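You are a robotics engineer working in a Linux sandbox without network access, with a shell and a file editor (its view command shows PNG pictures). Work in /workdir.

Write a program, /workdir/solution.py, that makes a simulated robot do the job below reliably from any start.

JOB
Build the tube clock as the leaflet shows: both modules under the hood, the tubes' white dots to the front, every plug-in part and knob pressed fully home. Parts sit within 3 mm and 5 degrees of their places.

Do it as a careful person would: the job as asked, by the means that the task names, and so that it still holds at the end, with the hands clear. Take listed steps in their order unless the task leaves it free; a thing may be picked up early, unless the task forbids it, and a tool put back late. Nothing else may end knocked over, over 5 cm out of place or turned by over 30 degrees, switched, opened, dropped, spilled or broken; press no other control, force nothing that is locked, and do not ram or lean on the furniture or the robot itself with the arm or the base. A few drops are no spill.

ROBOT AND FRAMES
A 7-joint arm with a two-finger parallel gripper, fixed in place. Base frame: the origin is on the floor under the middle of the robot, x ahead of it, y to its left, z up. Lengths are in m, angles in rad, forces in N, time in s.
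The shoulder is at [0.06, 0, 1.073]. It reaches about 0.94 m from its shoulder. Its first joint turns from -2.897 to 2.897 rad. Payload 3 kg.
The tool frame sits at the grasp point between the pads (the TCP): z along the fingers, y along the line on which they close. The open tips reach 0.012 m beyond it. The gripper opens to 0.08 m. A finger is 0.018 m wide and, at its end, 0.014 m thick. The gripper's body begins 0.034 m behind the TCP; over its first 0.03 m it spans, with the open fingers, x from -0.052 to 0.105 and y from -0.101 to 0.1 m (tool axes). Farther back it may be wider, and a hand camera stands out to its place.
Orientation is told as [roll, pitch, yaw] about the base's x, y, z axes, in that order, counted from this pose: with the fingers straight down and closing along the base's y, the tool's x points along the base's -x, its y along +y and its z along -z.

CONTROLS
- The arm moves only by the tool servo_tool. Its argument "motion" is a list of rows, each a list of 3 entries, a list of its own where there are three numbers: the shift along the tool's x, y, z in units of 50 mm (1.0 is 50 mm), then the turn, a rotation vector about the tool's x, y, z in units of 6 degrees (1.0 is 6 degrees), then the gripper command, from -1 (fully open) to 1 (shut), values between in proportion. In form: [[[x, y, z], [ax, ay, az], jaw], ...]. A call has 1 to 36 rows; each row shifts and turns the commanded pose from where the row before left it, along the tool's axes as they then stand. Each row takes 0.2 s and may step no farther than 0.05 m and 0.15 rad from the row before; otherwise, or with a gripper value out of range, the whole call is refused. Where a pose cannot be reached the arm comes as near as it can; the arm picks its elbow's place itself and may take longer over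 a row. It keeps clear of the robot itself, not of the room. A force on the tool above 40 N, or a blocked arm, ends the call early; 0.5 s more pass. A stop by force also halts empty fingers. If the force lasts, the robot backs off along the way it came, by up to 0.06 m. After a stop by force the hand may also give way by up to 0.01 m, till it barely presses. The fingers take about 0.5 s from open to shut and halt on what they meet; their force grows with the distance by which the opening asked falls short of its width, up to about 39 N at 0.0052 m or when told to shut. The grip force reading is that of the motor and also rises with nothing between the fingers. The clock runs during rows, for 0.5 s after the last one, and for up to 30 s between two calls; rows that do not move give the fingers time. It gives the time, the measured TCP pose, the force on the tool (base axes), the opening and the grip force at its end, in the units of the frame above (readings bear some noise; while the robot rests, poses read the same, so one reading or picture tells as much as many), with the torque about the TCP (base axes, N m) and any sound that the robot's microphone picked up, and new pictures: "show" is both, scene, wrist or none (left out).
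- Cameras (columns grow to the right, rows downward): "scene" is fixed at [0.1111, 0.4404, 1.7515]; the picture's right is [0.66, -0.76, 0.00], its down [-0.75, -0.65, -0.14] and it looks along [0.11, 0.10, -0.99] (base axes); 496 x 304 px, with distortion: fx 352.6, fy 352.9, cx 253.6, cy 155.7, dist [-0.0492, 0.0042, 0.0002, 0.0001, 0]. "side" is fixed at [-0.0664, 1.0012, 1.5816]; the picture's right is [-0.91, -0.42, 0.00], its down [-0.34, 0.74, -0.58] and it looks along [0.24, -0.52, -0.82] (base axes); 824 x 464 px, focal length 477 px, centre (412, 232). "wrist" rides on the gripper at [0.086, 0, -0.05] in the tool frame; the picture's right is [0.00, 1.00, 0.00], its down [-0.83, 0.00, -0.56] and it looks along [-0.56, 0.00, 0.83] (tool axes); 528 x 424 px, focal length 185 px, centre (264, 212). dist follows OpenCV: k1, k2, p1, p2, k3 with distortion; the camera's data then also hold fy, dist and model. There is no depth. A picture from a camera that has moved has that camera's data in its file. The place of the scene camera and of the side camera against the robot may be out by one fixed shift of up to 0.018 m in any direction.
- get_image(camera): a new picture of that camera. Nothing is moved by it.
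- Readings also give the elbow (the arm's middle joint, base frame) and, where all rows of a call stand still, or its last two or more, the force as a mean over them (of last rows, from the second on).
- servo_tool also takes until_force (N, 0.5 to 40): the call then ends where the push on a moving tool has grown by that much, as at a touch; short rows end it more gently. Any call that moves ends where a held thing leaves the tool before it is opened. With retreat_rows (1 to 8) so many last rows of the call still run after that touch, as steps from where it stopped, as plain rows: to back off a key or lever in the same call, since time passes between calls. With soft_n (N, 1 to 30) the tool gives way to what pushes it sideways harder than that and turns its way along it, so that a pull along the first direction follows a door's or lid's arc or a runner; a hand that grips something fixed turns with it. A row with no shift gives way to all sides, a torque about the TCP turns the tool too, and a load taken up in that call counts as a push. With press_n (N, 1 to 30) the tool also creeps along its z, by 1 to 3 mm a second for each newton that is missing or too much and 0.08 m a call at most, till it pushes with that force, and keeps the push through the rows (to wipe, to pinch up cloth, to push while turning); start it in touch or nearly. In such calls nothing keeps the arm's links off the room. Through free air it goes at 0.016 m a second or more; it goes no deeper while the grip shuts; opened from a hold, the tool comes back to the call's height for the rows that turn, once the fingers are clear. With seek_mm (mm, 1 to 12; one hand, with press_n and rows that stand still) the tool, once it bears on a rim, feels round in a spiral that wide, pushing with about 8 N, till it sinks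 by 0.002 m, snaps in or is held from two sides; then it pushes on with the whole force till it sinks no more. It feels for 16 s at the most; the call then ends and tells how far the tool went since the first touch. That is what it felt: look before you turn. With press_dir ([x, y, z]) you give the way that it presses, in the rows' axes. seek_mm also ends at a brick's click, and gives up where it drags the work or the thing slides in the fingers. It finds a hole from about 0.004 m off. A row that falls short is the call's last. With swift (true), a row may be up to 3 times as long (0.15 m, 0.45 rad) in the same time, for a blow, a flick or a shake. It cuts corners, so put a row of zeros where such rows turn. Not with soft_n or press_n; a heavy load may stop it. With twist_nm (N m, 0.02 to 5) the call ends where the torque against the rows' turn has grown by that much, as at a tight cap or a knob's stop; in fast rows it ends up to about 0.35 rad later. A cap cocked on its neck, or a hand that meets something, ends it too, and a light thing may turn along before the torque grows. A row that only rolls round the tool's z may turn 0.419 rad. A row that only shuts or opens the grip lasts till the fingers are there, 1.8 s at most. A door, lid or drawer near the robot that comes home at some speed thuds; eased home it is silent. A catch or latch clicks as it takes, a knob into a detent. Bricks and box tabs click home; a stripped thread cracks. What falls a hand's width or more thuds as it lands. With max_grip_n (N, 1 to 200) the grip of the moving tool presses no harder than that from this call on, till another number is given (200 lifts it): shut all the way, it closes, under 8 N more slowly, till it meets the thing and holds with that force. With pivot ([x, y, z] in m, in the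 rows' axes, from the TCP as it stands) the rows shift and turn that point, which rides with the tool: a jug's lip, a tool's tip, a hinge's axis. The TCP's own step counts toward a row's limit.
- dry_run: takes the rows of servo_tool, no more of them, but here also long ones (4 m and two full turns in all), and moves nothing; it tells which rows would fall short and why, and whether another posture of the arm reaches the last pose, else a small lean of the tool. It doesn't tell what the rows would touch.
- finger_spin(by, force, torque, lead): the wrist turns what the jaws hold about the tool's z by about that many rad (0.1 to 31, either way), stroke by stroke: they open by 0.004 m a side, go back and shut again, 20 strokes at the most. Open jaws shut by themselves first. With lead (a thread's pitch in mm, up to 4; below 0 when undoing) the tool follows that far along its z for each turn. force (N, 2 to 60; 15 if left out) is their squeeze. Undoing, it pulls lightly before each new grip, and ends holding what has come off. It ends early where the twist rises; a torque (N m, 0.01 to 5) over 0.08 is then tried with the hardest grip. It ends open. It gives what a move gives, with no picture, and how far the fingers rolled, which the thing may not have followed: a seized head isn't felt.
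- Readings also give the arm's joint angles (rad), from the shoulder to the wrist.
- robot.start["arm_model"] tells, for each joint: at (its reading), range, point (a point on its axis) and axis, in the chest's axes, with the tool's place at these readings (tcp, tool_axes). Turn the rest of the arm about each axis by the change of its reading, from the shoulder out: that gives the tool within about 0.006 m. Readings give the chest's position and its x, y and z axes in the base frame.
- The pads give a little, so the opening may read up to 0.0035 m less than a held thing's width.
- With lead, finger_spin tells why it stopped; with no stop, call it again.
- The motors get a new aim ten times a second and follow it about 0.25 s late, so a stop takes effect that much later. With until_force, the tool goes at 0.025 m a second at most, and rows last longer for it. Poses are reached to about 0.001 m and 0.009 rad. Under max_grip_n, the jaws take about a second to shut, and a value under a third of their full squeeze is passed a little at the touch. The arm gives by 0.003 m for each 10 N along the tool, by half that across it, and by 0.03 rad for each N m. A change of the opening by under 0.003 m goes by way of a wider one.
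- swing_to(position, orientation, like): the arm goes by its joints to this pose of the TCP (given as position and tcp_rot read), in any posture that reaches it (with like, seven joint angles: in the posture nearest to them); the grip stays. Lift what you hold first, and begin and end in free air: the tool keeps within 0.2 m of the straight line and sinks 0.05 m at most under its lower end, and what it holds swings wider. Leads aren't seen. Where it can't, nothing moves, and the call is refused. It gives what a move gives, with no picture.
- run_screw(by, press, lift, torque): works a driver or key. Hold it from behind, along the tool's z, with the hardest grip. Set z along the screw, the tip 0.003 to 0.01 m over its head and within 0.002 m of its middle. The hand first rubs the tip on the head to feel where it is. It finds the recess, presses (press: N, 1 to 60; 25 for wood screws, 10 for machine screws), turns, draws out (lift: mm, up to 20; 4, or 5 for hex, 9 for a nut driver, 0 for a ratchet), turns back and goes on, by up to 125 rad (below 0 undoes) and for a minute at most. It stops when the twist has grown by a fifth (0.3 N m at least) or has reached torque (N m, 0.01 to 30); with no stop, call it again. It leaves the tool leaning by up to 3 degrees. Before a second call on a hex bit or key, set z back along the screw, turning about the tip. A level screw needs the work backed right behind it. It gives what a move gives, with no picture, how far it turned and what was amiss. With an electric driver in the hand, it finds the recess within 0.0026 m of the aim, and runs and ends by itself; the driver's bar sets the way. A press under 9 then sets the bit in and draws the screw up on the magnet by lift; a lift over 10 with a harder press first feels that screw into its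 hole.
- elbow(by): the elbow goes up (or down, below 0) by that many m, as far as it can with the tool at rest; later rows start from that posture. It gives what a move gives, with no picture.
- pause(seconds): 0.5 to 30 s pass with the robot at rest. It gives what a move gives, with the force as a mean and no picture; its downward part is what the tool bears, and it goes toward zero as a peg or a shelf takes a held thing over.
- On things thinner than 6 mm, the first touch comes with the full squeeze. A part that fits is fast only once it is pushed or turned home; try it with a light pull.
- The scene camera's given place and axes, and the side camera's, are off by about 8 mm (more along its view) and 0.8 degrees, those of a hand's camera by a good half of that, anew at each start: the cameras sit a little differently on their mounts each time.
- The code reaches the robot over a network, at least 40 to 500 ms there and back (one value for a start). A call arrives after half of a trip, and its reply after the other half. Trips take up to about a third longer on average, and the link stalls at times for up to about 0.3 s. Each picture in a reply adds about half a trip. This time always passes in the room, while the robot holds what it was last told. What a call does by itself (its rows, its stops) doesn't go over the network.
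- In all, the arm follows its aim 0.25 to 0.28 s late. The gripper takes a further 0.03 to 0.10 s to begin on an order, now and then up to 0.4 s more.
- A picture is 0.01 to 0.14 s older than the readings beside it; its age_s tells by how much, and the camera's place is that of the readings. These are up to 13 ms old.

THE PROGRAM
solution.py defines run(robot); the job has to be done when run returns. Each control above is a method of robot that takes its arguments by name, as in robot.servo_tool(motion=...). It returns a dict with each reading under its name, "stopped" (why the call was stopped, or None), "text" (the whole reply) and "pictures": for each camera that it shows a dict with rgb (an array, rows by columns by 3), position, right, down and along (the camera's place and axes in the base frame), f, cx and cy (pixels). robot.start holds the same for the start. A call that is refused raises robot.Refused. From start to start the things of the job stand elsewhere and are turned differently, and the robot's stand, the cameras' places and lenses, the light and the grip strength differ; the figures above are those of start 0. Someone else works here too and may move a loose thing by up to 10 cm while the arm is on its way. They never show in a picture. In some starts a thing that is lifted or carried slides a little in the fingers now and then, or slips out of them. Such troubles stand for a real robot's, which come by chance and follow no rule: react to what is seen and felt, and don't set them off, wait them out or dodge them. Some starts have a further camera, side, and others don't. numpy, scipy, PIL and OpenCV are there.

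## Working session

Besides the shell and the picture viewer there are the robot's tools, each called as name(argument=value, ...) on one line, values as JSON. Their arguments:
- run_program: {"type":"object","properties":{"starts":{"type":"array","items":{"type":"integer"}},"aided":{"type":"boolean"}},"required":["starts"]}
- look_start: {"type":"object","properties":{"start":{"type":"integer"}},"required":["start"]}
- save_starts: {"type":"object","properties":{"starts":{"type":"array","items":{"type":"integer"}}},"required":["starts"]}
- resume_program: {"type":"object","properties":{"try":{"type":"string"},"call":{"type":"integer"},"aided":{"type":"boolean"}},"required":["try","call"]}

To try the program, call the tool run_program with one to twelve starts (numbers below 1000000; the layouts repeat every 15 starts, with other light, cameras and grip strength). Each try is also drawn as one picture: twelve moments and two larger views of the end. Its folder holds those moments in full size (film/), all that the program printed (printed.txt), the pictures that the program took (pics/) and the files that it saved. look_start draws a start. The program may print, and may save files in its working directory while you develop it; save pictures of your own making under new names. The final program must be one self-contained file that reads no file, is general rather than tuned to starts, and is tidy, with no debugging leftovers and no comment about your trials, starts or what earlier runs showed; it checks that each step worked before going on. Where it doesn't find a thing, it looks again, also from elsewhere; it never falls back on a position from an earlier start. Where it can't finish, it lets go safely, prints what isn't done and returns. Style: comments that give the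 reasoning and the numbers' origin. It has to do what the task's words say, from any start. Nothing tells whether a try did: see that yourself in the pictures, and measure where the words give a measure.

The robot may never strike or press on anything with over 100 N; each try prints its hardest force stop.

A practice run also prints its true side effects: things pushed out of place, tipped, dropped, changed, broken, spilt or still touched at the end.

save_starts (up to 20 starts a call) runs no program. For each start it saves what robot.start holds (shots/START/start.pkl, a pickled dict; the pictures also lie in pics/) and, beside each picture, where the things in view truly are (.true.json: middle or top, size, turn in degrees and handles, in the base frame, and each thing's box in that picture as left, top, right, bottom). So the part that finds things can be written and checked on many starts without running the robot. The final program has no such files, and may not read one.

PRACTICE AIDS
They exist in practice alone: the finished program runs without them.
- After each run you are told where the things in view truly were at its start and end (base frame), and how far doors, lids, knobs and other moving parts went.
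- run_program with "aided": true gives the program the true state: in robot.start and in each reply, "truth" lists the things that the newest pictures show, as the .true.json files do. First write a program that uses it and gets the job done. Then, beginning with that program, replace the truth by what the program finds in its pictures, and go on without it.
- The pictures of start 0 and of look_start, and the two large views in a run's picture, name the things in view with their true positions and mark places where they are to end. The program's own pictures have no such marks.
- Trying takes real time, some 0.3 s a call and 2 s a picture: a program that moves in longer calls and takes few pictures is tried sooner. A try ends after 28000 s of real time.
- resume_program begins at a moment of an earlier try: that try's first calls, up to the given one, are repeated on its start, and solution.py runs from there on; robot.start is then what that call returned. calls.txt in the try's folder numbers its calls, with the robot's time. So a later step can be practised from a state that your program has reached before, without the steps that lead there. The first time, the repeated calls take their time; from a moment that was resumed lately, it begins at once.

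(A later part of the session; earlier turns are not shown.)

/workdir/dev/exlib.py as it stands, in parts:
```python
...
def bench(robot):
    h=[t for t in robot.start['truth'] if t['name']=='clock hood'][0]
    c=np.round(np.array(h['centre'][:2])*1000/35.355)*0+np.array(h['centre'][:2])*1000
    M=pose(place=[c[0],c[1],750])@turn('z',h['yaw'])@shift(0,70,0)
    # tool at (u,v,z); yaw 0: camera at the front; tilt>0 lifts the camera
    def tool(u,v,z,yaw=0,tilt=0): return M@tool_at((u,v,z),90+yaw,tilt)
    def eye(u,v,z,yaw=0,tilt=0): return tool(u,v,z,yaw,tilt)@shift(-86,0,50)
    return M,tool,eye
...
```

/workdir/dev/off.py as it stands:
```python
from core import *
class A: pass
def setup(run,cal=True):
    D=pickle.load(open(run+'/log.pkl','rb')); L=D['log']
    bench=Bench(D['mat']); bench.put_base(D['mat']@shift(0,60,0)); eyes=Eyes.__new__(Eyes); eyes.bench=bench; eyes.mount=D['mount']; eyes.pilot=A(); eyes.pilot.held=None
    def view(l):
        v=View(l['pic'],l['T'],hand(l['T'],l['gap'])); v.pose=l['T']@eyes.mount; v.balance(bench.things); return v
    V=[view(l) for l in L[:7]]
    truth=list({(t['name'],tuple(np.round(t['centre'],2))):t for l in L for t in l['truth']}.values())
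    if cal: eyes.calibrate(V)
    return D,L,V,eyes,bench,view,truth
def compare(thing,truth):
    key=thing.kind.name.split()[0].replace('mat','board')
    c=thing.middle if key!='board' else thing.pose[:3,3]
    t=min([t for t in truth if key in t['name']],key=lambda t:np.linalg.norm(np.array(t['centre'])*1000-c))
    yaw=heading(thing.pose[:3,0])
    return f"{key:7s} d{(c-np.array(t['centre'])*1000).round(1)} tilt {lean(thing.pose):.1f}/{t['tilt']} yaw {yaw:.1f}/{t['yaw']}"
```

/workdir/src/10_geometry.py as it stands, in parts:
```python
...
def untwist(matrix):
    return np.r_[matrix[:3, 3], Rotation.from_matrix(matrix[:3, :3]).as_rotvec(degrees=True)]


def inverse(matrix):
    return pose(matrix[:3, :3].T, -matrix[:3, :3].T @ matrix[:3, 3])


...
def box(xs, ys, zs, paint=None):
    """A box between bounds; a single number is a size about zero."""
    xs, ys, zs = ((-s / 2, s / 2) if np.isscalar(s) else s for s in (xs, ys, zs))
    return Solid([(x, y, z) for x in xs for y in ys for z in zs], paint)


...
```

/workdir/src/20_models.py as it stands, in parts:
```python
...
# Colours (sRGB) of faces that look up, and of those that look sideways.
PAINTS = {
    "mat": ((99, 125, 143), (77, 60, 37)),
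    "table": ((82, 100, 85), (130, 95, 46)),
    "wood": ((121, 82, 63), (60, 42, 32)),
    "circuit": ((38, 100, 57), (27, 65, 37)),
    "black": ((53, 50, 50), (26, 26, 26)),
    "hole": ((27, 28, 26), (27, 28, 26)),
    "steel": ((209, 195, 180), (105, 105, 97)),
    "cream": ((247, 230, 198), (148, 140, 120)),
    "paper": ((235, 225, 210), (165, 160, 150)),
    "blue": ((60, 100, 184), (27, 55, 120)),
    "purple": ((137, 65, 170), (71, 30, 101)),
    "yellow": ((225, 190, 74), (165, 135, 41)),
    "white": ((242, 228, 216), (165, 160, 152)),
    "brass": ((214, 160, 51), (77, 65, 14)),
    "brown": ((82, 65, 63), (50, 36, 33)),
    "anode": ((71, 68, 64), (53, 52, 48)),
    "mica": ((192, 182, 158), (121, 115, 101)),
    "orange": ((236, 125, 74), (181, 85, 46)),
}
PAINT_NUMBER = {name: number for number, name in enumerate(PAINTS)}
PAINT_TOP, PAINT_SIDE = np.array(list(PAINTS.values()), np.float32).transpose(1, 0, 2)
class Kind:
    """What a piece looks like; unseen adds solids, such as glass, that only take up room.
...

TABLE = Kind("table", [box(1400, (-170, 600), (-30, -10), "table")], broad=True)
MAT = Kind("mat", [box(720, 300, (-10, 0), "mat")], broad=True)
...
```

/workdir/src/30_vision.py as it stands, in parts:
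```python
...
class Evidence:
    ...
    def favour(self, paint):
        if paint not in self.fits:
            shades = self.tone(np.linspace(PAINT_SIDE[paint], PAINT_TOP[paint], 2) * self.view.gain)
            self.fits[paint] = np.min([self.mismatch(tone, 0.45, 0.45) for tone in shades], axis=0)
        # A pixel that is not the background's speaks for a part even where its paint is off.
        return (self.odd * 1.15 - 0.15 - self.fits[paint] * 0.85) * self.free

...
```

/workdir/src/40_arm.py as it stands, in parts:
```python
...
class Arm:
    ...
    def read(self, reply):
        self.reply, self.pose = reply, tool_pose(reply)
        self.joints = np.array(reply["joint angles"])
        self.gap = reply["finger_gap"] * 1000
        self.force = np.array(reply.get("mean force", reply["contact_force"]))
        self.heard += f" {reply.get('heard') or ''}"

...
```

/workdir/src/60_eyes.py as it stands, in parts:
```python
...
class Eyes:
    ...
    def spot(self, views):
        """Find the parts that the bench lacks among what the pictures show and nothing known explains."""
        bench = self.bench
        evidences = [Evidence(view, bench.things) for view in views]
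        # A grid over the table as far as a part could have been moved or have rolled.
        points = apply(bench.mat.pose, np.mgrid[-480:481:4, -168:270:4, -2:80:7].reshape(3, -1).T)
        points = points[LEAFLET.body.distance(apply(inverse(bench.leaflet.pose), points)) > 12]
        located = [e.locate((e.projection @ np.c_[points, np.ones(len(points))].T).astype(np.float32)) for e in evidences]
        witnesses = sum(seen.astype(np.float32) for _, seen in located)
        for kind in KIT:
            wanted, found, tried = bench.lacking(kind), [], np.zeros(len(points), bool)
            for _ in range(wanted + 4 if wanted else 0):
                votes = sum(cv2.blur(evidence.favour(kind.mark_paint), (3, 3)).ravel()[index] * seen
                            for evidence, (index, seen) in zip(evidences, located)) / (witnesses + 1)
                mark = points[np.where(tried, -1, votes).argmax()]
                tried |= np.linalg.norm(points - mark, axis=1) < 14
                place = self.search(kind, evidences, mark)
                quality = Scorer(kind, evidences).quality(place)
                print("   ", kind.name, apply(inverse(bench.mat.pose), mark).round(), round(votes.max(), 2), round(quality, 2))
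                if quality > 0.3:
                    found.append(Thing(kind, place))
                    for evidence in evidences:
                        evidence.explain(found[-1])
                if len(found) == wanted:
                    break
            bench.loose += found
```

```bash
cd /workdir && python3 - <<'EOF'
p='/workdir/src/20_models.py'; s=open(p).read()
a=s.index('PAINTS = {'); b=s.index('PAINT_NUMBER =')
s=s[:a]+'''PAINTS = {
    "mat": ((99, 125, 144), (82, 72, 53)),
    "table": ((83, 99, 94), (83, 99, 94)),
    "wood": ((103, 85, 75), (46, 39, 34)),
    "circuit": ((50, 90, 64), (26, 45, 30)),
    "black": ((36, 37, 39), (22, 24, 25)),
    "hole": ((36, 40, 38), (36, 40, 38)),
    "steel": ((186, 189, 191), (70, 78, 74)),
    "cream": ((233, 229, 210), (122, 122, 113)),
    "paper": ((190, 188, 180), (160, 160, 158)),
    "blue": ((45, 80, 165), (14, 40, 85)),
    "purple": ((105, 58, 160), (46, 28, 78)),
    "yellow": ((230, 202, 84), (119, 101, 37)),
    "white": ((240, 243, 241), (156, 161, 160)),
    "brass": ((215, 170, 60), (56, 53, 22)),
    "brown": ((54, 48, 47), (33, 28, 28)),
    "anode": ((58, 58, 55), (49, 49, 45)),
    "mica": ((190, 188, 173), (121, 118, 108)),
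    "orange": ((225, 125, 78), (160, 85, 52)),
}
'''+s[b:]
s=s.replace('''TABLE = Kind("table", [box(1400, (-170, 600), (-30, -10), "table")], broad=True)''','''TABLE = Kind("table", [box(1100, (-168, 550), (-30, -10), "table")], [box(1600, (-300, 800), (-60, -10))], broad=True)''')
open(p,'w').write(s)
p='/workdir/src/30_vision.py'; s=open(p).read()
s=s.replace("np.linspace(PAINT_SIDE[paint], PAINT_TOP[paint], 2)","np.linspace(PAINT_SIDE[paint], PAINT_TOP[paint], 3)")
open(p,'w').write(s)
p='/workdir/src/60_eyes.py'; s=open(p).read()
s=s.replace("-168:270:4","-240:270:4")
open(p,'w').write(s)
EOF
cat > dev/t.py <<'EOF'
from off import *
for run in sys.argv[1:]:
    t=time.time(); D,L,V,eyes,bench,view,truth=setup(run); print(run,time.time()-t,'mount',untwist(inverse(D['mount'])@eyes.mount))
    t=time.time(); eyes.spot(V); print(time.time()-t)
    for th in [bench.mat,bench.leaflet,bench.base]+bench.loose: print(compare(th,truth))
EOF
python3 dev/t.py runs/012_start15 runs/012_start19
```

```text
runs/012_start15 14.000124454498291 mount [ 0.03 -2.58 -1.68 -0.57 -0.06  0.12]
    blue module [216. -88.  12.] 0.52 0.3
    blue module [216. -72.  12.] 0.52 0.31
    purple module [-224.  -80.    5.] 0.55 0.36
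    knob [276.  -4.   5.] 0.55 0.44
    knob [ 8. 16. 12.] 0.45 0.29
    knob [-312.  -12.    5.] 0.45 0.34
    number tube [-304.   72.   19.] 0.67 0.24
    number tube [-228.   76.   19.] 0.67 0.39
    number tube [228.  68.  26.] 0.67 0.47
    number tube [308.  -0.   5.] 0.67 0.46
    number tube [-300.   72.   33.] 0.67 0.41
    colon lamp [-388.  -64.   -2.] 0.57 0.2
    colon lamp [-372.  -80.   40.] 0.57 -0.03
    colon lamp [ 288. -208.   33.] 0.57 0.16
    colon lamp [ 272. -240.   75.] 0.57 0.18
    colon lamp [-120.   16.    5.] 0.57 0.2
19.750709772109985
board   d[ 0.2 -0.3 -0.3] tilt 0.0/0 yaw -45.0/-45.0
leaflet d[ 1.6 -0.2 -3. ] tilt 0.0/0 yaw -47.6/-49.0
base    d[-0.2  0.1  0.7] tilt 0.0/0 yaw -44.9/-45.0
hood    d[-0.2  0.3 -0.3] tilt 0.0/0 yaw -44.9/-45.0
blue    d[-0.4  1.4  0.7] tilt 16.5/0 yaw -39.1/-45.0
purple  d[ 0.4 -0.4 -0.5] tilt 1.1/0 yaw -52.7/-45.0
knob    d[ 1.3 -1.3  0.4] tilt 180.0/0 yaw -92.9/-103.0
knob    d[-1.   0.4  0.9] tilt 96.7/0 yaw 63.8/-27.0
number  d[-0.4  0.3 -4. ] tilt 1.6/0 yaw 66.4/-45.0
number  d[-0.7  0.8 -1.9] tilt 0.0/0 yaw 59.1/-45.0
number  d[-2.1 -1.9 -1.5] tilt 90.3/93 yaw 135.2/154.0
number  d[-0.1  1.2  0.2] tilt 1.6/0 yaw -40.6/-45.0
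runs/012_start19 11.612393379211426 mount [-3.31 -0.85  3.65  0.14  0.31 -0.17]
    blue module [204. -76.  -2.] 0.39 0.2
    blue module [196. -64.   5.] 0.39 0.22
    blue module [204. -60.  19.] 0.39 0.22
    blue module [224. -80.  -2.] 0.39 0.17
    blue module [208. -84.  12.] 0.39 0.24
    purple module [-228.  -56.   -2.] 0.63 0.31
    knob [248.   0.   5.] 0.57 0.38
    knob [-296.  -24.    5.] 0.5 0.31
    number tube [208.  60.  12.] 0.75 0.4
    number tube [-260.   16.   12.] 0.72 0.05
    number tube [280. 124.  12.] 0.72 0.41
    number tube [-300.   76.   19.] 0.72 0.37
    number tube [-232.   76.   19.] 0.66 0.29
    number tube [-224.   64.   19.] 0.66 0.36
    colon lamp [-260.   16.   12.] 0.56 0.16
    colon lamp [-156.   16.    5.] 0.56 0.26
    colon lamp [160. 268.  61.] 0.56 0.29
    colon lamp [136.  16.   5.] 0.56 0.31
20.9749276638031
board   d[-0.4  0.2 -0.1] tilt 0.0/0 yaw -45.0/-45.0
leaflet d[2.8 0.4 2.6] tilt 0.0/0 yaw -28.9/-29.0
base    d[ 0.2 -0.4  0.9] tilt 0.0/0 yaw -45.0/-45.0
hood    d[ 0.3 -0.2 -0.1] tilt 0.0/0 yaw -45.0/-45.0
purple  d[-1.8  2.2 -2.5] tilt 39.7/30 yaw -163.2/7.0
knob    d[ 0.  -0.8  1.3] tilt 171.9/0 yaw -138.0/-5.0
knob    d[-0.3  0.9  1.2] tilt 6.9/0 yaw 27.7/-45.0
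number  d[ 4.9 -6.2 -6.9] tilt 112.5/58 yaw -144.2/155.0
number  d[ 5.3 -7.6 -6.2] tilt 48.2/93 yaw -158.4/31.0
number  d[ -0.5   0.5 -24.8] tilt 5.3/0 yaw 98.7/-45.0
number  d[ -1.1   1.3 -25.2] tilt 3.1/0 yaw -5.3/-45.0
colon   d[ 279.8 -258.8  -26.7] tilt 98.1/0 yaw 8.4/8.0
```

```bash
cd /workdir && ls -la . src dev runs && wc -l src/*.py
```

```text
.:
total 100
drwxr-xr-x  9 agent agent  4096 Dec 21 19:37 .
drwxr-xr-x 22 root  root   4096 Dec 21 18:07 ..
drwxr-xr-x  2 agent agent  4096 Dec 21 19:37 __pycache__
-rwxr-xr-x  1 agent agent   160 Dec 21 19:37 build.sh
drwxr-xr-x  3 agent agent  4096 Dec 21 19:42 dev
drwxr-xr-x  2 agent agent  4096 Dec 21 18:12 pics
drwxr-xr-x 14 agent agent  4096 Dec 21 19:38 runs
drwxr-xr-x 29 agent agent  4096 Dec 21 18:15 shots
-rw-r--r--  1 agent agent 51934 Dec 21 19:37 solution.py
drwxr-xr-x  2 agent agent  4096 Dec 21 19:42 src
drwxr-xr-x  3 agent agent  4096 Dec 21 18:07 start0
-rw-r--r--  1 agent agent   943 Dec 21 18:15 summ.py

dev:
total 96
drwxr-xr-x 3 agent agent 4096 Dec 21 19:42 .
drwxr-xr-x 9 agent agent 4096 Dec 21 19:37 ..
-rw-r--r-- 1 agent agent  996 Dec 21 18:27 cal1.py
-rw-r--r-- 1 agent agent 2274 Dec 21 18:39 cal2.py
-rw-r--r-- 1 agent agent 1354 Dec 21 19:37 collect.py
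-rw-r--r-- 1 agent agent 1756 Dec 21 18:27 core.py
-rw-r--r-- 1 agent agent 6649 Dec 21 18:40 dims.py
-rw-r--r-- 1 agent agent 1196 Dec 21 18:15 ex1.py
-rw-r--r-- 1 agent agent 1838 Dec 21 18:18 ex2.py
-rw-r--r-- 1 agent agent 2179 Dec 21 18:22 ex3.py
-rw-r--r-- 1 agent agent 1755 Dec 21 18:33 ex4.py
-rw-r--r-- 1 agent agent 2087 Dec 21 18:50 ex5.py
-rw-r--r-- 1 agent agent 3394 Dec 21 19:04 ex6.py
-rw-r--r-- 1 agent agent 1332 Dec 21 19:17 ex7.py
-rw-r--r-- 1 agent agent 2247 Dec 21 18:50 exlib.py
-rw-r--r-- 1 agent agent 1167 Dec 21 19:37 fake.py
-rw-r--r-- 1 agent agent  623 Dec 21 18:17 mont.py
-rw-r--r-- 1 agent agent 1034 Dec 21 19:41 off.py
drwxr-xr-x 2 agent agent 4096 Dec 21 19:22 old
-rw-r--r-- 1 agent agent 1035 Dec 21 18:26 ortho.py
-rw-r--r-- 1 agent agent 1340 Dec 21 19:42 paints.py
-rwxr-xr-x 1 agent agent  267 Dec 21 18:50 pr.sh
-rw-r--r-- 1 agent agent  318 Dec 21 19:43 t.py

runs:
total 56
drwxr-xr-x 14 agent agent 4096 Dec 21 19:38 .
drwxr-xr-x  9 agent agent 4096 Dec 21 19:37 ..
drwxr-xr-x  4 agent agent 4096 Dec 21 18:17 003_start1
drwxr-xr-x  4 agent agent 4096 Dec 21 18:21 004_start0
drwxr-xr-x  4 agent agent 4096 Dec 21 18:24 005_start1
drwxr-xr-x  4 agent agent 4096 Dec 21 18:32 006_start1
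drwxr-xr-x  4 agent agent 4096 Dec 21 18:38 007_start1
drwxr-xr-x  4 agent agent 4096 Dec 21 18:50 008_start1
drwxr-xr-x  4 agent agent 4096 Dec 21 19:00 009_start1
drwxr-xr-x  4 agent agent 4096 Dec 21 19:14 010_start1
drwxr-xr-x  4 agent agent 4096 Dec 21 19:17 011_start1
drwxr-xr-x  4 agent agent 4096 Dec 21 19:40 012_start15
drwxr-xr-x  4 agent agent 4096 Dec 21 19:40 012_start19
drwxr-xr-x  4 agent agent 4096 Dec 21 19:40 012_start23

src:
total 76
drwxr-xr-x 2 agent agent  4096 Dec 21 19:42 .
drwxr-xr-x 9 agent agent  4096 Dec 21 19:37 ..
-rw-r--r-- 1 agent agent   185 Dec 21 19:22 00_head.py
-rw-r--r-- 1 agent agent  7590 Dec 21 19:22 10_geometry.py
-rw-r--r-- 1 agent agent  8993 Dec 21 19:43 20_models.py
-rw-r--r-- 1 agent agent 16675 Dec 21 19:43 30_vision.py
-rw-r--r-- 1 agent agent  7134 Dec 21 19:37 40_arm.py
-rw-r--r-- 1 agent agent  7482 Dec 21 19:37 50_bench.py
-rw-r--r-- 1 agent agent  7834 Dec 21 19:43 60_eyes.py
    9 src/00_head.py
  185 src/10_geometry.py
  168 src/20_models.py
  318 src/30_vision.py
  153 src/40_arm.py
  153 src/50_bench.py
  142 src/60_eyes.py
 1128 total
```

```bash
cd /workdir && cat src/00_head.py src/10_geometry.py src/20_models.py
```

```text
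"""Build the tube clock."""

import functools
import itertools

import cv2
import numpy as np
from scipy.spatial import ConvexHull, cKDTree
from scipy.spatial.transform import Rotation

# ---------------------------------------------------------------------------
# Geometry. Lengths are in mm, poses are 4 x 4 matrices.
# ---------------------------------------------------------------------------

UP = np.array([0.0, 0.0, 1.0])


def pose(rotation=None, place=(0, 0, 0)):
    matrix = np.eye(4)
    if rotation is not None:
        matrix[:3, :3] = rotation
    matrix[:3, 3] = place
    return matrix


def shift(x, y, z):
    return pose(place=(x, y, z))


def turn(axis, degrees):
    return twist([0, 0, 0] + [degrees * (axis == name) for name in "xyz"])


def twist(six):
    """The pose of a shift (mm) and a rotation vector (degrees)."""
    return pose(cv2.Rodrigues(np.radians(np.asarray(six[3:], float)))[0], six[:3])


def untwist(matrix):
    return np.r_[matrix[:3, 3], Rotation.from_matrix(matrix[:3, :3]).as_rotvec(degrees=True)]


def inverse(matrix):
    return pose(matrix[:3, :3].T, -matrix[:3, :3].T @ matrix[:3, 3])


def apply(matrix, points):
    return np.asarray(points, float) @ matrix[:3, :3].T + matrix[:3, 3]


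def moved(matrix, offset):
    """A pose shifted along the axes of the frame that it is given in."""
    return pose(matrix[:3, :3], matrix[:3, 3] + offset)


def apart(first, second):
    """Distance (mm) and angle (degrees) between two poses."""
    six = untwist(inverse(first) @ second)
    return np.linalg.norm(six[:3]), np.linalg.norm(six[3:])


def blend(first, second, share):
    return first @ twist(untwist(inverse(first) @ second) * share)


def unit(vectors):
    return vectors / np.maximum(np.linalg.norm(vectors, axis=-1, keepdims=True), 1e-9)


def heading(vector):
    return np.degrees(np.arctan2(vector[1], vector[0]))


def lean(matrix):
    """Degrees between a pose's z and straight up."""
    return np.degrees(np.arccos(np.clip(matrix[2, 2], -1, 1)))


class Solid:
    """The convex hull of some points, in one paint."""

    def __init__(self, points, paint):
        self.points = np.asarray(points, float)
        self.paint = paint
        hull = ConvexHull(self.points)
        same = np.abs(hull.equations[:, None] - hull.equations[None]).max(axis=2) < 1e-4
        first, face = np.unique(same.argmax(axis=1), return_inverse=True)
        self.normals, self.offsets = hull.equations[first, :3], hull.equations[first, 3]
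        self.triangles, self.triangle_faces, self.area = hull.simplices, face, hull.area
        edges = [(*np.delete(hull.simplices[i], k), face[i], face[j])
                 for i, others in enumerate(hull.neighbors) for k, j in enumerate(others)
                 if face[i] < face[j]]
        self.edges = np.array(edges)
        self.middle = (self.points.min(axis=0) + self.points.max(axis=0)) / 2
        self.radius = np.linalg.norm(self.points - self.middle, axis=1).max()

    def cast(self, origin, rays):
        """Where unit rays enter (inf for a miss), and by which face."""
        height = self.normals @ origin + self.offsets
        slope = rays @ self.normals.T
        crossing = -height / np.where(np.abs(slope) < 1e-9, 1e-9, slope)
        entries = np.where(slope <= -1e-9, crossing, -np.inf)
        leaves = np.where(slope > -1e-9, crossing, np.inf).min(axis=1)
        enters = entries.max(axis=1)
        return np.where((enters < leaves) & (enters > 0), enters, np.inf), entries.argmax(axis=1)

    def distance(self, points):
        """Height over the nearest face plane: below 0 inside, a little short near corners."""
        return (points @ self.normals.T + self.offsets).max(axis=-1)

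    def surface(self, spacing):
        """Points spread evenly over the faces, with their normals."""
        a, b, c = self.points[self.triangles].transpose(1, 0, 2)
        area = np.cumsum(np.linalg.norm(np.cross(b - a, c - a), axis=1) / 2)
        index = np.arange(max(12, int(self.area / spacing ** 2))) + 0.5
        which = np.searchsorted(area, index / len(index) * area[-1])
        # Multiples of the plastic number's powers fill a square without clumps.
        s, t = np.sqrt(index * 0.754878 % 1)[:, None], (index * 0.569840 % 1)[:, None]
        points = a[which] * (1 - s) + s * (b[which] * (1 - t) + c[which] * t)
        return points, self.normals[self.triangle_faces[which]]


def box(xs, ys, zs, paint=None):
    """A box between bounds; a single number is a size about zero."""
    xs, ys, zs = ((-s / 2, s / 2) if np.isscalar(s) else s for s in (xs, ys, zs))
    return Solid([(x, y, z) for x in xs for y in ys for z in zs], paint)


def lathe(profile, paint=None, at=(0, 0), sides=24):
    """A round body about z from (radius, height) pairs."""
    angle = np.arange(sides) * 2 * np.pi / sides
    # Corners stand a little out, so that the polygon's mean radius is the one asked for.
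    grow = 2 / (1 + np.cos(np.pi / sides))
    return Solid([(at[0] + grow * r * np.cos(a), at[1] + grow * r * np.sin(a), z)
                  for r, z in profile for a in angle], paint)


def rod(radius, low, high, paint=None, at=(0, 0), sides=24):
    return lathe([(radius, low), (radius, high)], paint, at, sides)


def ball(radius, height, paint):
    angle = np.radians([-75, -45, -15, 15, 45, 75])
    return lathe(list(zip(radius * np.cos(angle), height + radius * np.sin(angle))), paint, sides=12)


class Shape:
    """Solids that move as one."""

    def __init__(self, *solids):
        self.solids = solids
        self.points = np.vstack([s.points for s in solids])
        self.middle = (self.points.min(axis=0) + self.points.max(axis=0)) / 2
        self.radius = np.linalg.norm(self.points - self.middle, axis=1).max()
        self.ends = np.vstack([s.points[s.edges[:, :2]] for s in solids])
        self.sides = np.vstack([s.normals[s.edges[:, 2:]] for s in solids])
        self.owner = np.concatenate([np.full(len(s.edges), i) for i, s in enumerate(solids)])

    def cast(self, origin, rays):
        """Depth, solid number and normal of what unit rays meet first."""
        depth = np.full(len(rays), np.inf)
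        number, normal = np.full(len(rays), -1), np.zeros((len(rays), 3))
        for i, solid in enumerate(self.solids):
            near = passing(origin, rays, solid.middle, solid.radius)
            if len(near):
                reach, face = solid.cast(origin, rays[near])
                first = reach < depth[near]
                near = near[first]
                depth[near], number[near], normal[near] = reach[first], i, solid.normals[face[first]]
        return depth, number, normal

    def distance(self, points):
        return np.min([s.distance(points) for s in self.solids], axis=0)

    def surface(self, spacing):
        """Points on the outside, with their normals, solid numbers and areas."""
        found = []
        for i, solid in enumerate(self.solids):
            points, normals = solid.surface(spacing)
            outside = self.distance(points + 0.05 * normals) > 0
            count = outside.sum()
            found.append((points[outside], normals[outside], np.full(count, i), np.full(count, solid.area / len(points))))
        return tuple(np.concatenate(column) for column in zip(*found))

    def seams(self, spacing):
        """Points along the sharp edges."""
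        sharp = (self.sides[:, 0] * self.sides[:, 1]).sum(axis=1) < 0.8
        return np.vstack([np.linspace(a, b, int(np.linalg.norm(b - a) / spacing) + 2) for a, b in self.ends[sharp]])


def passing(origin, rays, middle, radius):
    """The numbers of the rays whose lines go through a sphere."""
    offset = middle - origin
    return np.flatnonzero(offset @ offset - (rays @ offset) ** 2 < radius ** 2)

# ---------------------------------------------------------------------------
# The kit: sizes and colours of its pieces. x is to the right, y to the back.
# A plug-in part counts from the middle of its peg's end.
# ---------------------------------------------------------------------------

# Colours (sRGB) of faces that look up, and of those that look sideways.
PAINTS = {
    "mat": ((99, 125, 144), (82, 72, 53)),
    "table": ((83, 99, 94), (83, 99, 94)),
    "wood": ((103, 85, 75), (46, 39, 34)),
    "circuit": ((50, 90, 64), (26, 45, 30)),
    "black": ((36, 37, 39), (22, 24, 25)),
    "hole": ((36, 40, 38), (36, 40, 38)),
    "steel": ((186, 189, 191), (70, 78, 74)),
    "cream": ((233, 229, 210), (122, 122, 113)),
    "paper": ((190, 188, 180), (160, 160, 158)),
    "blue": ((45, 80, 165), (14, 40, 85)),
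    "purple": ((105, 58, 160), (46, 28, 78)),
    "yellow": ((230, 202, 84), (119, 101, 37)),
    "white": ((240, 243, 241), (156, 161, 160)),
    "brass": ((215, 170, 60), (56, 53, 22)),
    "brown": ((54, 48, 47), (33, 28, 28)),
    "anode": ((58, 58, 55), (49, 49, 45)),
    "mica": ((190, 188, 173), (121, 118, 108)),
    "orange": ((225, 125, 78), (160, 85, 52)),
}
PAINT_NUMBER = {name: number for number, name in enumerate(PAINTS)}
PAINT_TOP, PAINT_SIDE = np.array(list(PAINTS.values()), np.float32).transpose(1, 0, 2)


class Kind:
    """What a piece looks like; unseen adds solids, such as glass, that only take up room.

    A broad piece is too large to be covered with points, so corners are tested against it instead.
    """

    def __init__(self, name, looks, unseen=(), broad=False):
        self.name, self.broad = name, broad
        self.looks, self.body = Shape(*looks), Shape(*looks, *unseen)
        self.paints = np.array([PAINT_NUMBER.get(solid.paint, -1) for solid in looks])

    def dots(self):
        """Points on the body, closer together on its edges, to test for collisions."""
        spacing = 15 if self.broad else 4
        return np.vstack([self.body.surface(spacing)[0], self.body.seams(spacing * 0.75)])

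    @functools.lru_cache
    def skin(self, count):
        """About so many points on what is seen: places, normals, paint numbers and areas."""
        area = sum(solid.area for solid in self.looks.solids)
        points, normals, solids, areas = self.looks.surface(np.sqrt(area / count))
        painted = self.paints[solids] >= 0
        return points[painted], normals[painted], self.paints[solids][painted], areas[painted]


class Part(Kind):
    """A piece that is picked up.

    mark is the middle of its most telling colour. pinches lists where the pads may hold it:
    middle, direction of closing, width, and a cost for the less good ones. It slides by stroke
    into its place. fold is the turn after which it looks and fits the same: 0 for any turn.
    """

    def __init__(self, name, looks, mark, pinches, stroke, fold=360, unseen=()):
        super().__init__(name, looks, unseen)
        self.mark_paint, self.mark = PAINT_NUMBER[mark[0]], np.array(mark[1], float)
        self.pinches, self.stroke, self.fold = pinches, stroke, fold
        self.hull = Solid(self.body.points, None)
        # A slender part falls over unless it is set down quite upright.
        size = np.ptp(self.body.points, axis=0)
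        self.slender = size[2] > 2 * size[0]


class Thing:
    def __init__(self, kind, place):
        self.kind, self.pose = kind, place

    @property
    def middle(self):
        return apply(self.pose, self.kind.body.middle)


def block(at, size, heights, paint):
    return box(*((a - s / 2, a + s / 2) for a, s in zip(at, size)), heights, paint)


def peg(back, front, depth):
    """Pegs are 8 mm long; those that fit only one way round are wider at the back."""
    return Solid([(side * width / 2, y, z) for width, y in ((back, depth / 2), (front, -depth / 2))
                  for side in (-1, 1) for z in (0, 8)], "black")


def all_round(middle, width, cost):
    """Pinches across a round body, every 15 degrees."""
    return [(middle, (np.cos(a), np.sin(a), 0), width, cost) for a in np.radians(np.arange(0, 180, 15))]


ALONG_X, ALONG_Y, ALONG_Z = np.eye(3)
TUBE_SOCKETS, MODULE_SOCKETS, SHAFTS = (-72, 72, -34, 34), {"blue": -112, "purple": 112}, (-144, 144)
MODULE_HOLDERS = {"blue": (225, -85), "purple": (-225, -85)}

TABLE = Kind("table", [box(1100, (-168, 550), (-30, -10), "table")], [box(1600, (-300, 800), (-60, -10))], broad=True)
MAT = Kind("mat", [box(720, 300, (-10, 0), "mat")], broad=True)
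HOLDERS = Kind("holders", [block((x, 70), (19.6, 11.6), (0, 10), "black") for x in (-300, -230, 230, 300)]
               + [block(at, (21, 11.6), (0, 10), "black") for at in MODULE_HOLDERS.values()]
               + [block((-230, -6), (10, 8), (0, 10), "black")])
LEAFLET = Kind("leaflet", [box(420, 193, (0, 3), "paper"),
                           Solid([(x, y + t, z) for x in (-210, 210) for t in (0, 4)
                                  for y, z in ((-96.5, 3), (52, 264))], "paper")], broad=True)
BASE = Kind("base", [box(344, 90, (2, 22), "wood"), box(306, 46, (22, 24.2), "circuit"),
                     box(10, 8, (24, 54.5), "black")]
            + [block((x, 0), (19, 11), (24, 54.5), "black") for x in TUBE_SOCKETS]
            + [block((x, 0), (21, 11), (24, 33), paint) for paint, x in MODULE_SOCKETS.items()]
            + [block((x, 13.5), (18, 7), (24, 27), "black") for x in (-53, 53)]
            + [block((x, 0), (12, 12), (24, 31), "steel") for x in SHAFTS]
            + [rod(3, 31, 66, "steel", (x, 0), 12) for x in SHAFTS])

HOOD = Part("hood",
            [box(320, 58, (0, 32), "cream"), box(11, 9.5, (31, 32.02), "hole")]
            + [block((x, 0), (19.6, 11.6), (31, 32.02), "hole") for x in TUBE_SOCKETS]
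            + [rod(3.7, 31, 32.02, "hole", (x, 0), 12) for x in SHAFTS],
            mark=("cream", (0, 0, 32)), stroke=14, fold=180,
            pinches=[((x, 0, 24), ALONG_Y, 58, abs(x) / 10) for x in (0, -20, 20, -45, 45)])
BOARD_PINCHES = [((0, 0, 11), ALONG_X, 26, 8), ((0, 0, 11), ALONG_Y, 36, 10)]
STRIPE = box(24.7, (-17, -13), (10, 11.2), "white")
BLUE = Part("blue module",
            [peg(16, 12, 6), box(26, 36, (8, 11), "blue"), STRIPE,
             box(24.7, (-6.7, 16.7), (11, 21), "blue"), box(11.5, (-6.8, 16.8), (11, 21.1), "yellow")],
            mark=("blue", (0, 3, 14)), stroke=8,
            pinches=[((0, 5, 16), ALONG_Y, 24, 0), ((0, 5, 16), ALONG_X, 25, 1)] + BOARD_PINCHES)
PURPLE = Part("purple module",
              [peg(16, 12, 6), box(26, 36, (8, 11), "purple"), STRIPE,
               rod(12.5, 11, 19, "purple", (0, 4)), rod(10, 19, 20, "white", (0, 4))],
              mark=("purple", (0, 2, 12)), stroke=8,
              pinches=all_round((0, 4, 15.5), 25, 0) + BOARD_PINCHES)
TUBE = Part("number tube",
            [peg(14.4, 10, 6), lathe([(12, 8), (12, 17.6), (10.3, 19)], "brown"),
             box(4, (-12.3, -11), (11.4, 15.8), "white"), rod(7.8, 27, 55.7, "anode"), rod(8.1, 55.7, 56.3, "mica")],
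            unseen=[lathe([(10, 19), (10, 59), (7.5, 65), (2, 68)])], mark=("anode", (0, 0, 41)), stroke=8,
            pinches=all_round((0, 0, 45), 20, 0) + all_round((0, 0, 52), 20, 1) + all_round((0, 0, 34), 20, 2)
            + [((0, 0, 34), ALONG_Z, 68, 15)])
LAMP = Part("colon lamp",
            [peg(6, 6, 4), lathe([(8, 8), (8, 17.5), (6.5, 19)], "brown"),
             ball(3, 33.6, "orange"), ball(3, 46.9, "orange")],
            unseen=[lathe([(6.5, 19), (6.5, 53), (4.5, 57), (1, 58)])], mark=("brown", (0, 0, 13)), stroke=8, fold=180,
            pinches=all_round((0, 0, 42), 13, 0) + all_round((0, 0, 48), 13, 1) + all_round((0, 0, 32), 13, 2)
            + [((0, 0, 29), ALONG_Z, 58, 15)])
KNOB = Part("knob", [rod(10.3, 0, 16, "brass"), rod(3, -0.02, 1, "hole", sides=12)],
            mark=("brass", (0, 0, 8)), stroke=10, fold=0, pinches=all_round((0, 0, 8), 21, 0))
KIT = {HOOD: 1, BLUE: 1, PURPLE: 1, KNOB: 2, TUBE: 4, LAMP: 1}

# The leaflet's steps in order: each kind of part with its places on the base.
STEPS = [(BLUE, [shift(MODULE_SOCKETS["blue"], 0, 25)]), (PURPLE, [shift(MODULE_SOCKETS["purple"], 0, 25)]),
         (HOOD, [shift(0, 0, 22)]), (LAMP, [shift(0, 0, 46)]),
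         (TUBE, [shift(x, 0, 46) for x in TUBE_SOCKETS]), (KNOB, [shift(x, 0, 56) for x in SHAFTS])]
HOLDER_OF = {BLUE: shift(*MODULE_HOLDERS["blue"], 2), PURPLE: shift(*MODULE_HOLDERS["purple"], 2)}

# The hand in the tool's frame. Behind the fingers all is 3 mm larger than the gripper's given spans.
FINGER = Kind("finger", [Solid([(x, y, z) for z, half, thick in ((12, 9, 15), (-36, 10.5, 27))
                                for x in (-half, half) for y in (0, thick)], None)])
PALM = Kind("palm", [box(70, 208, (-110, -31))],
            unseen=[box((-55, 108), 52, (-75, -31)), rod(62, -270, -100, sides=12)])


def hand(tool, gap):
    return [Thing(PALM, tool)] + [Thing(FINGER, tool @ turn("z", side) @ shift(0, gap / 2, 0)) for side in (0, 180)]
```

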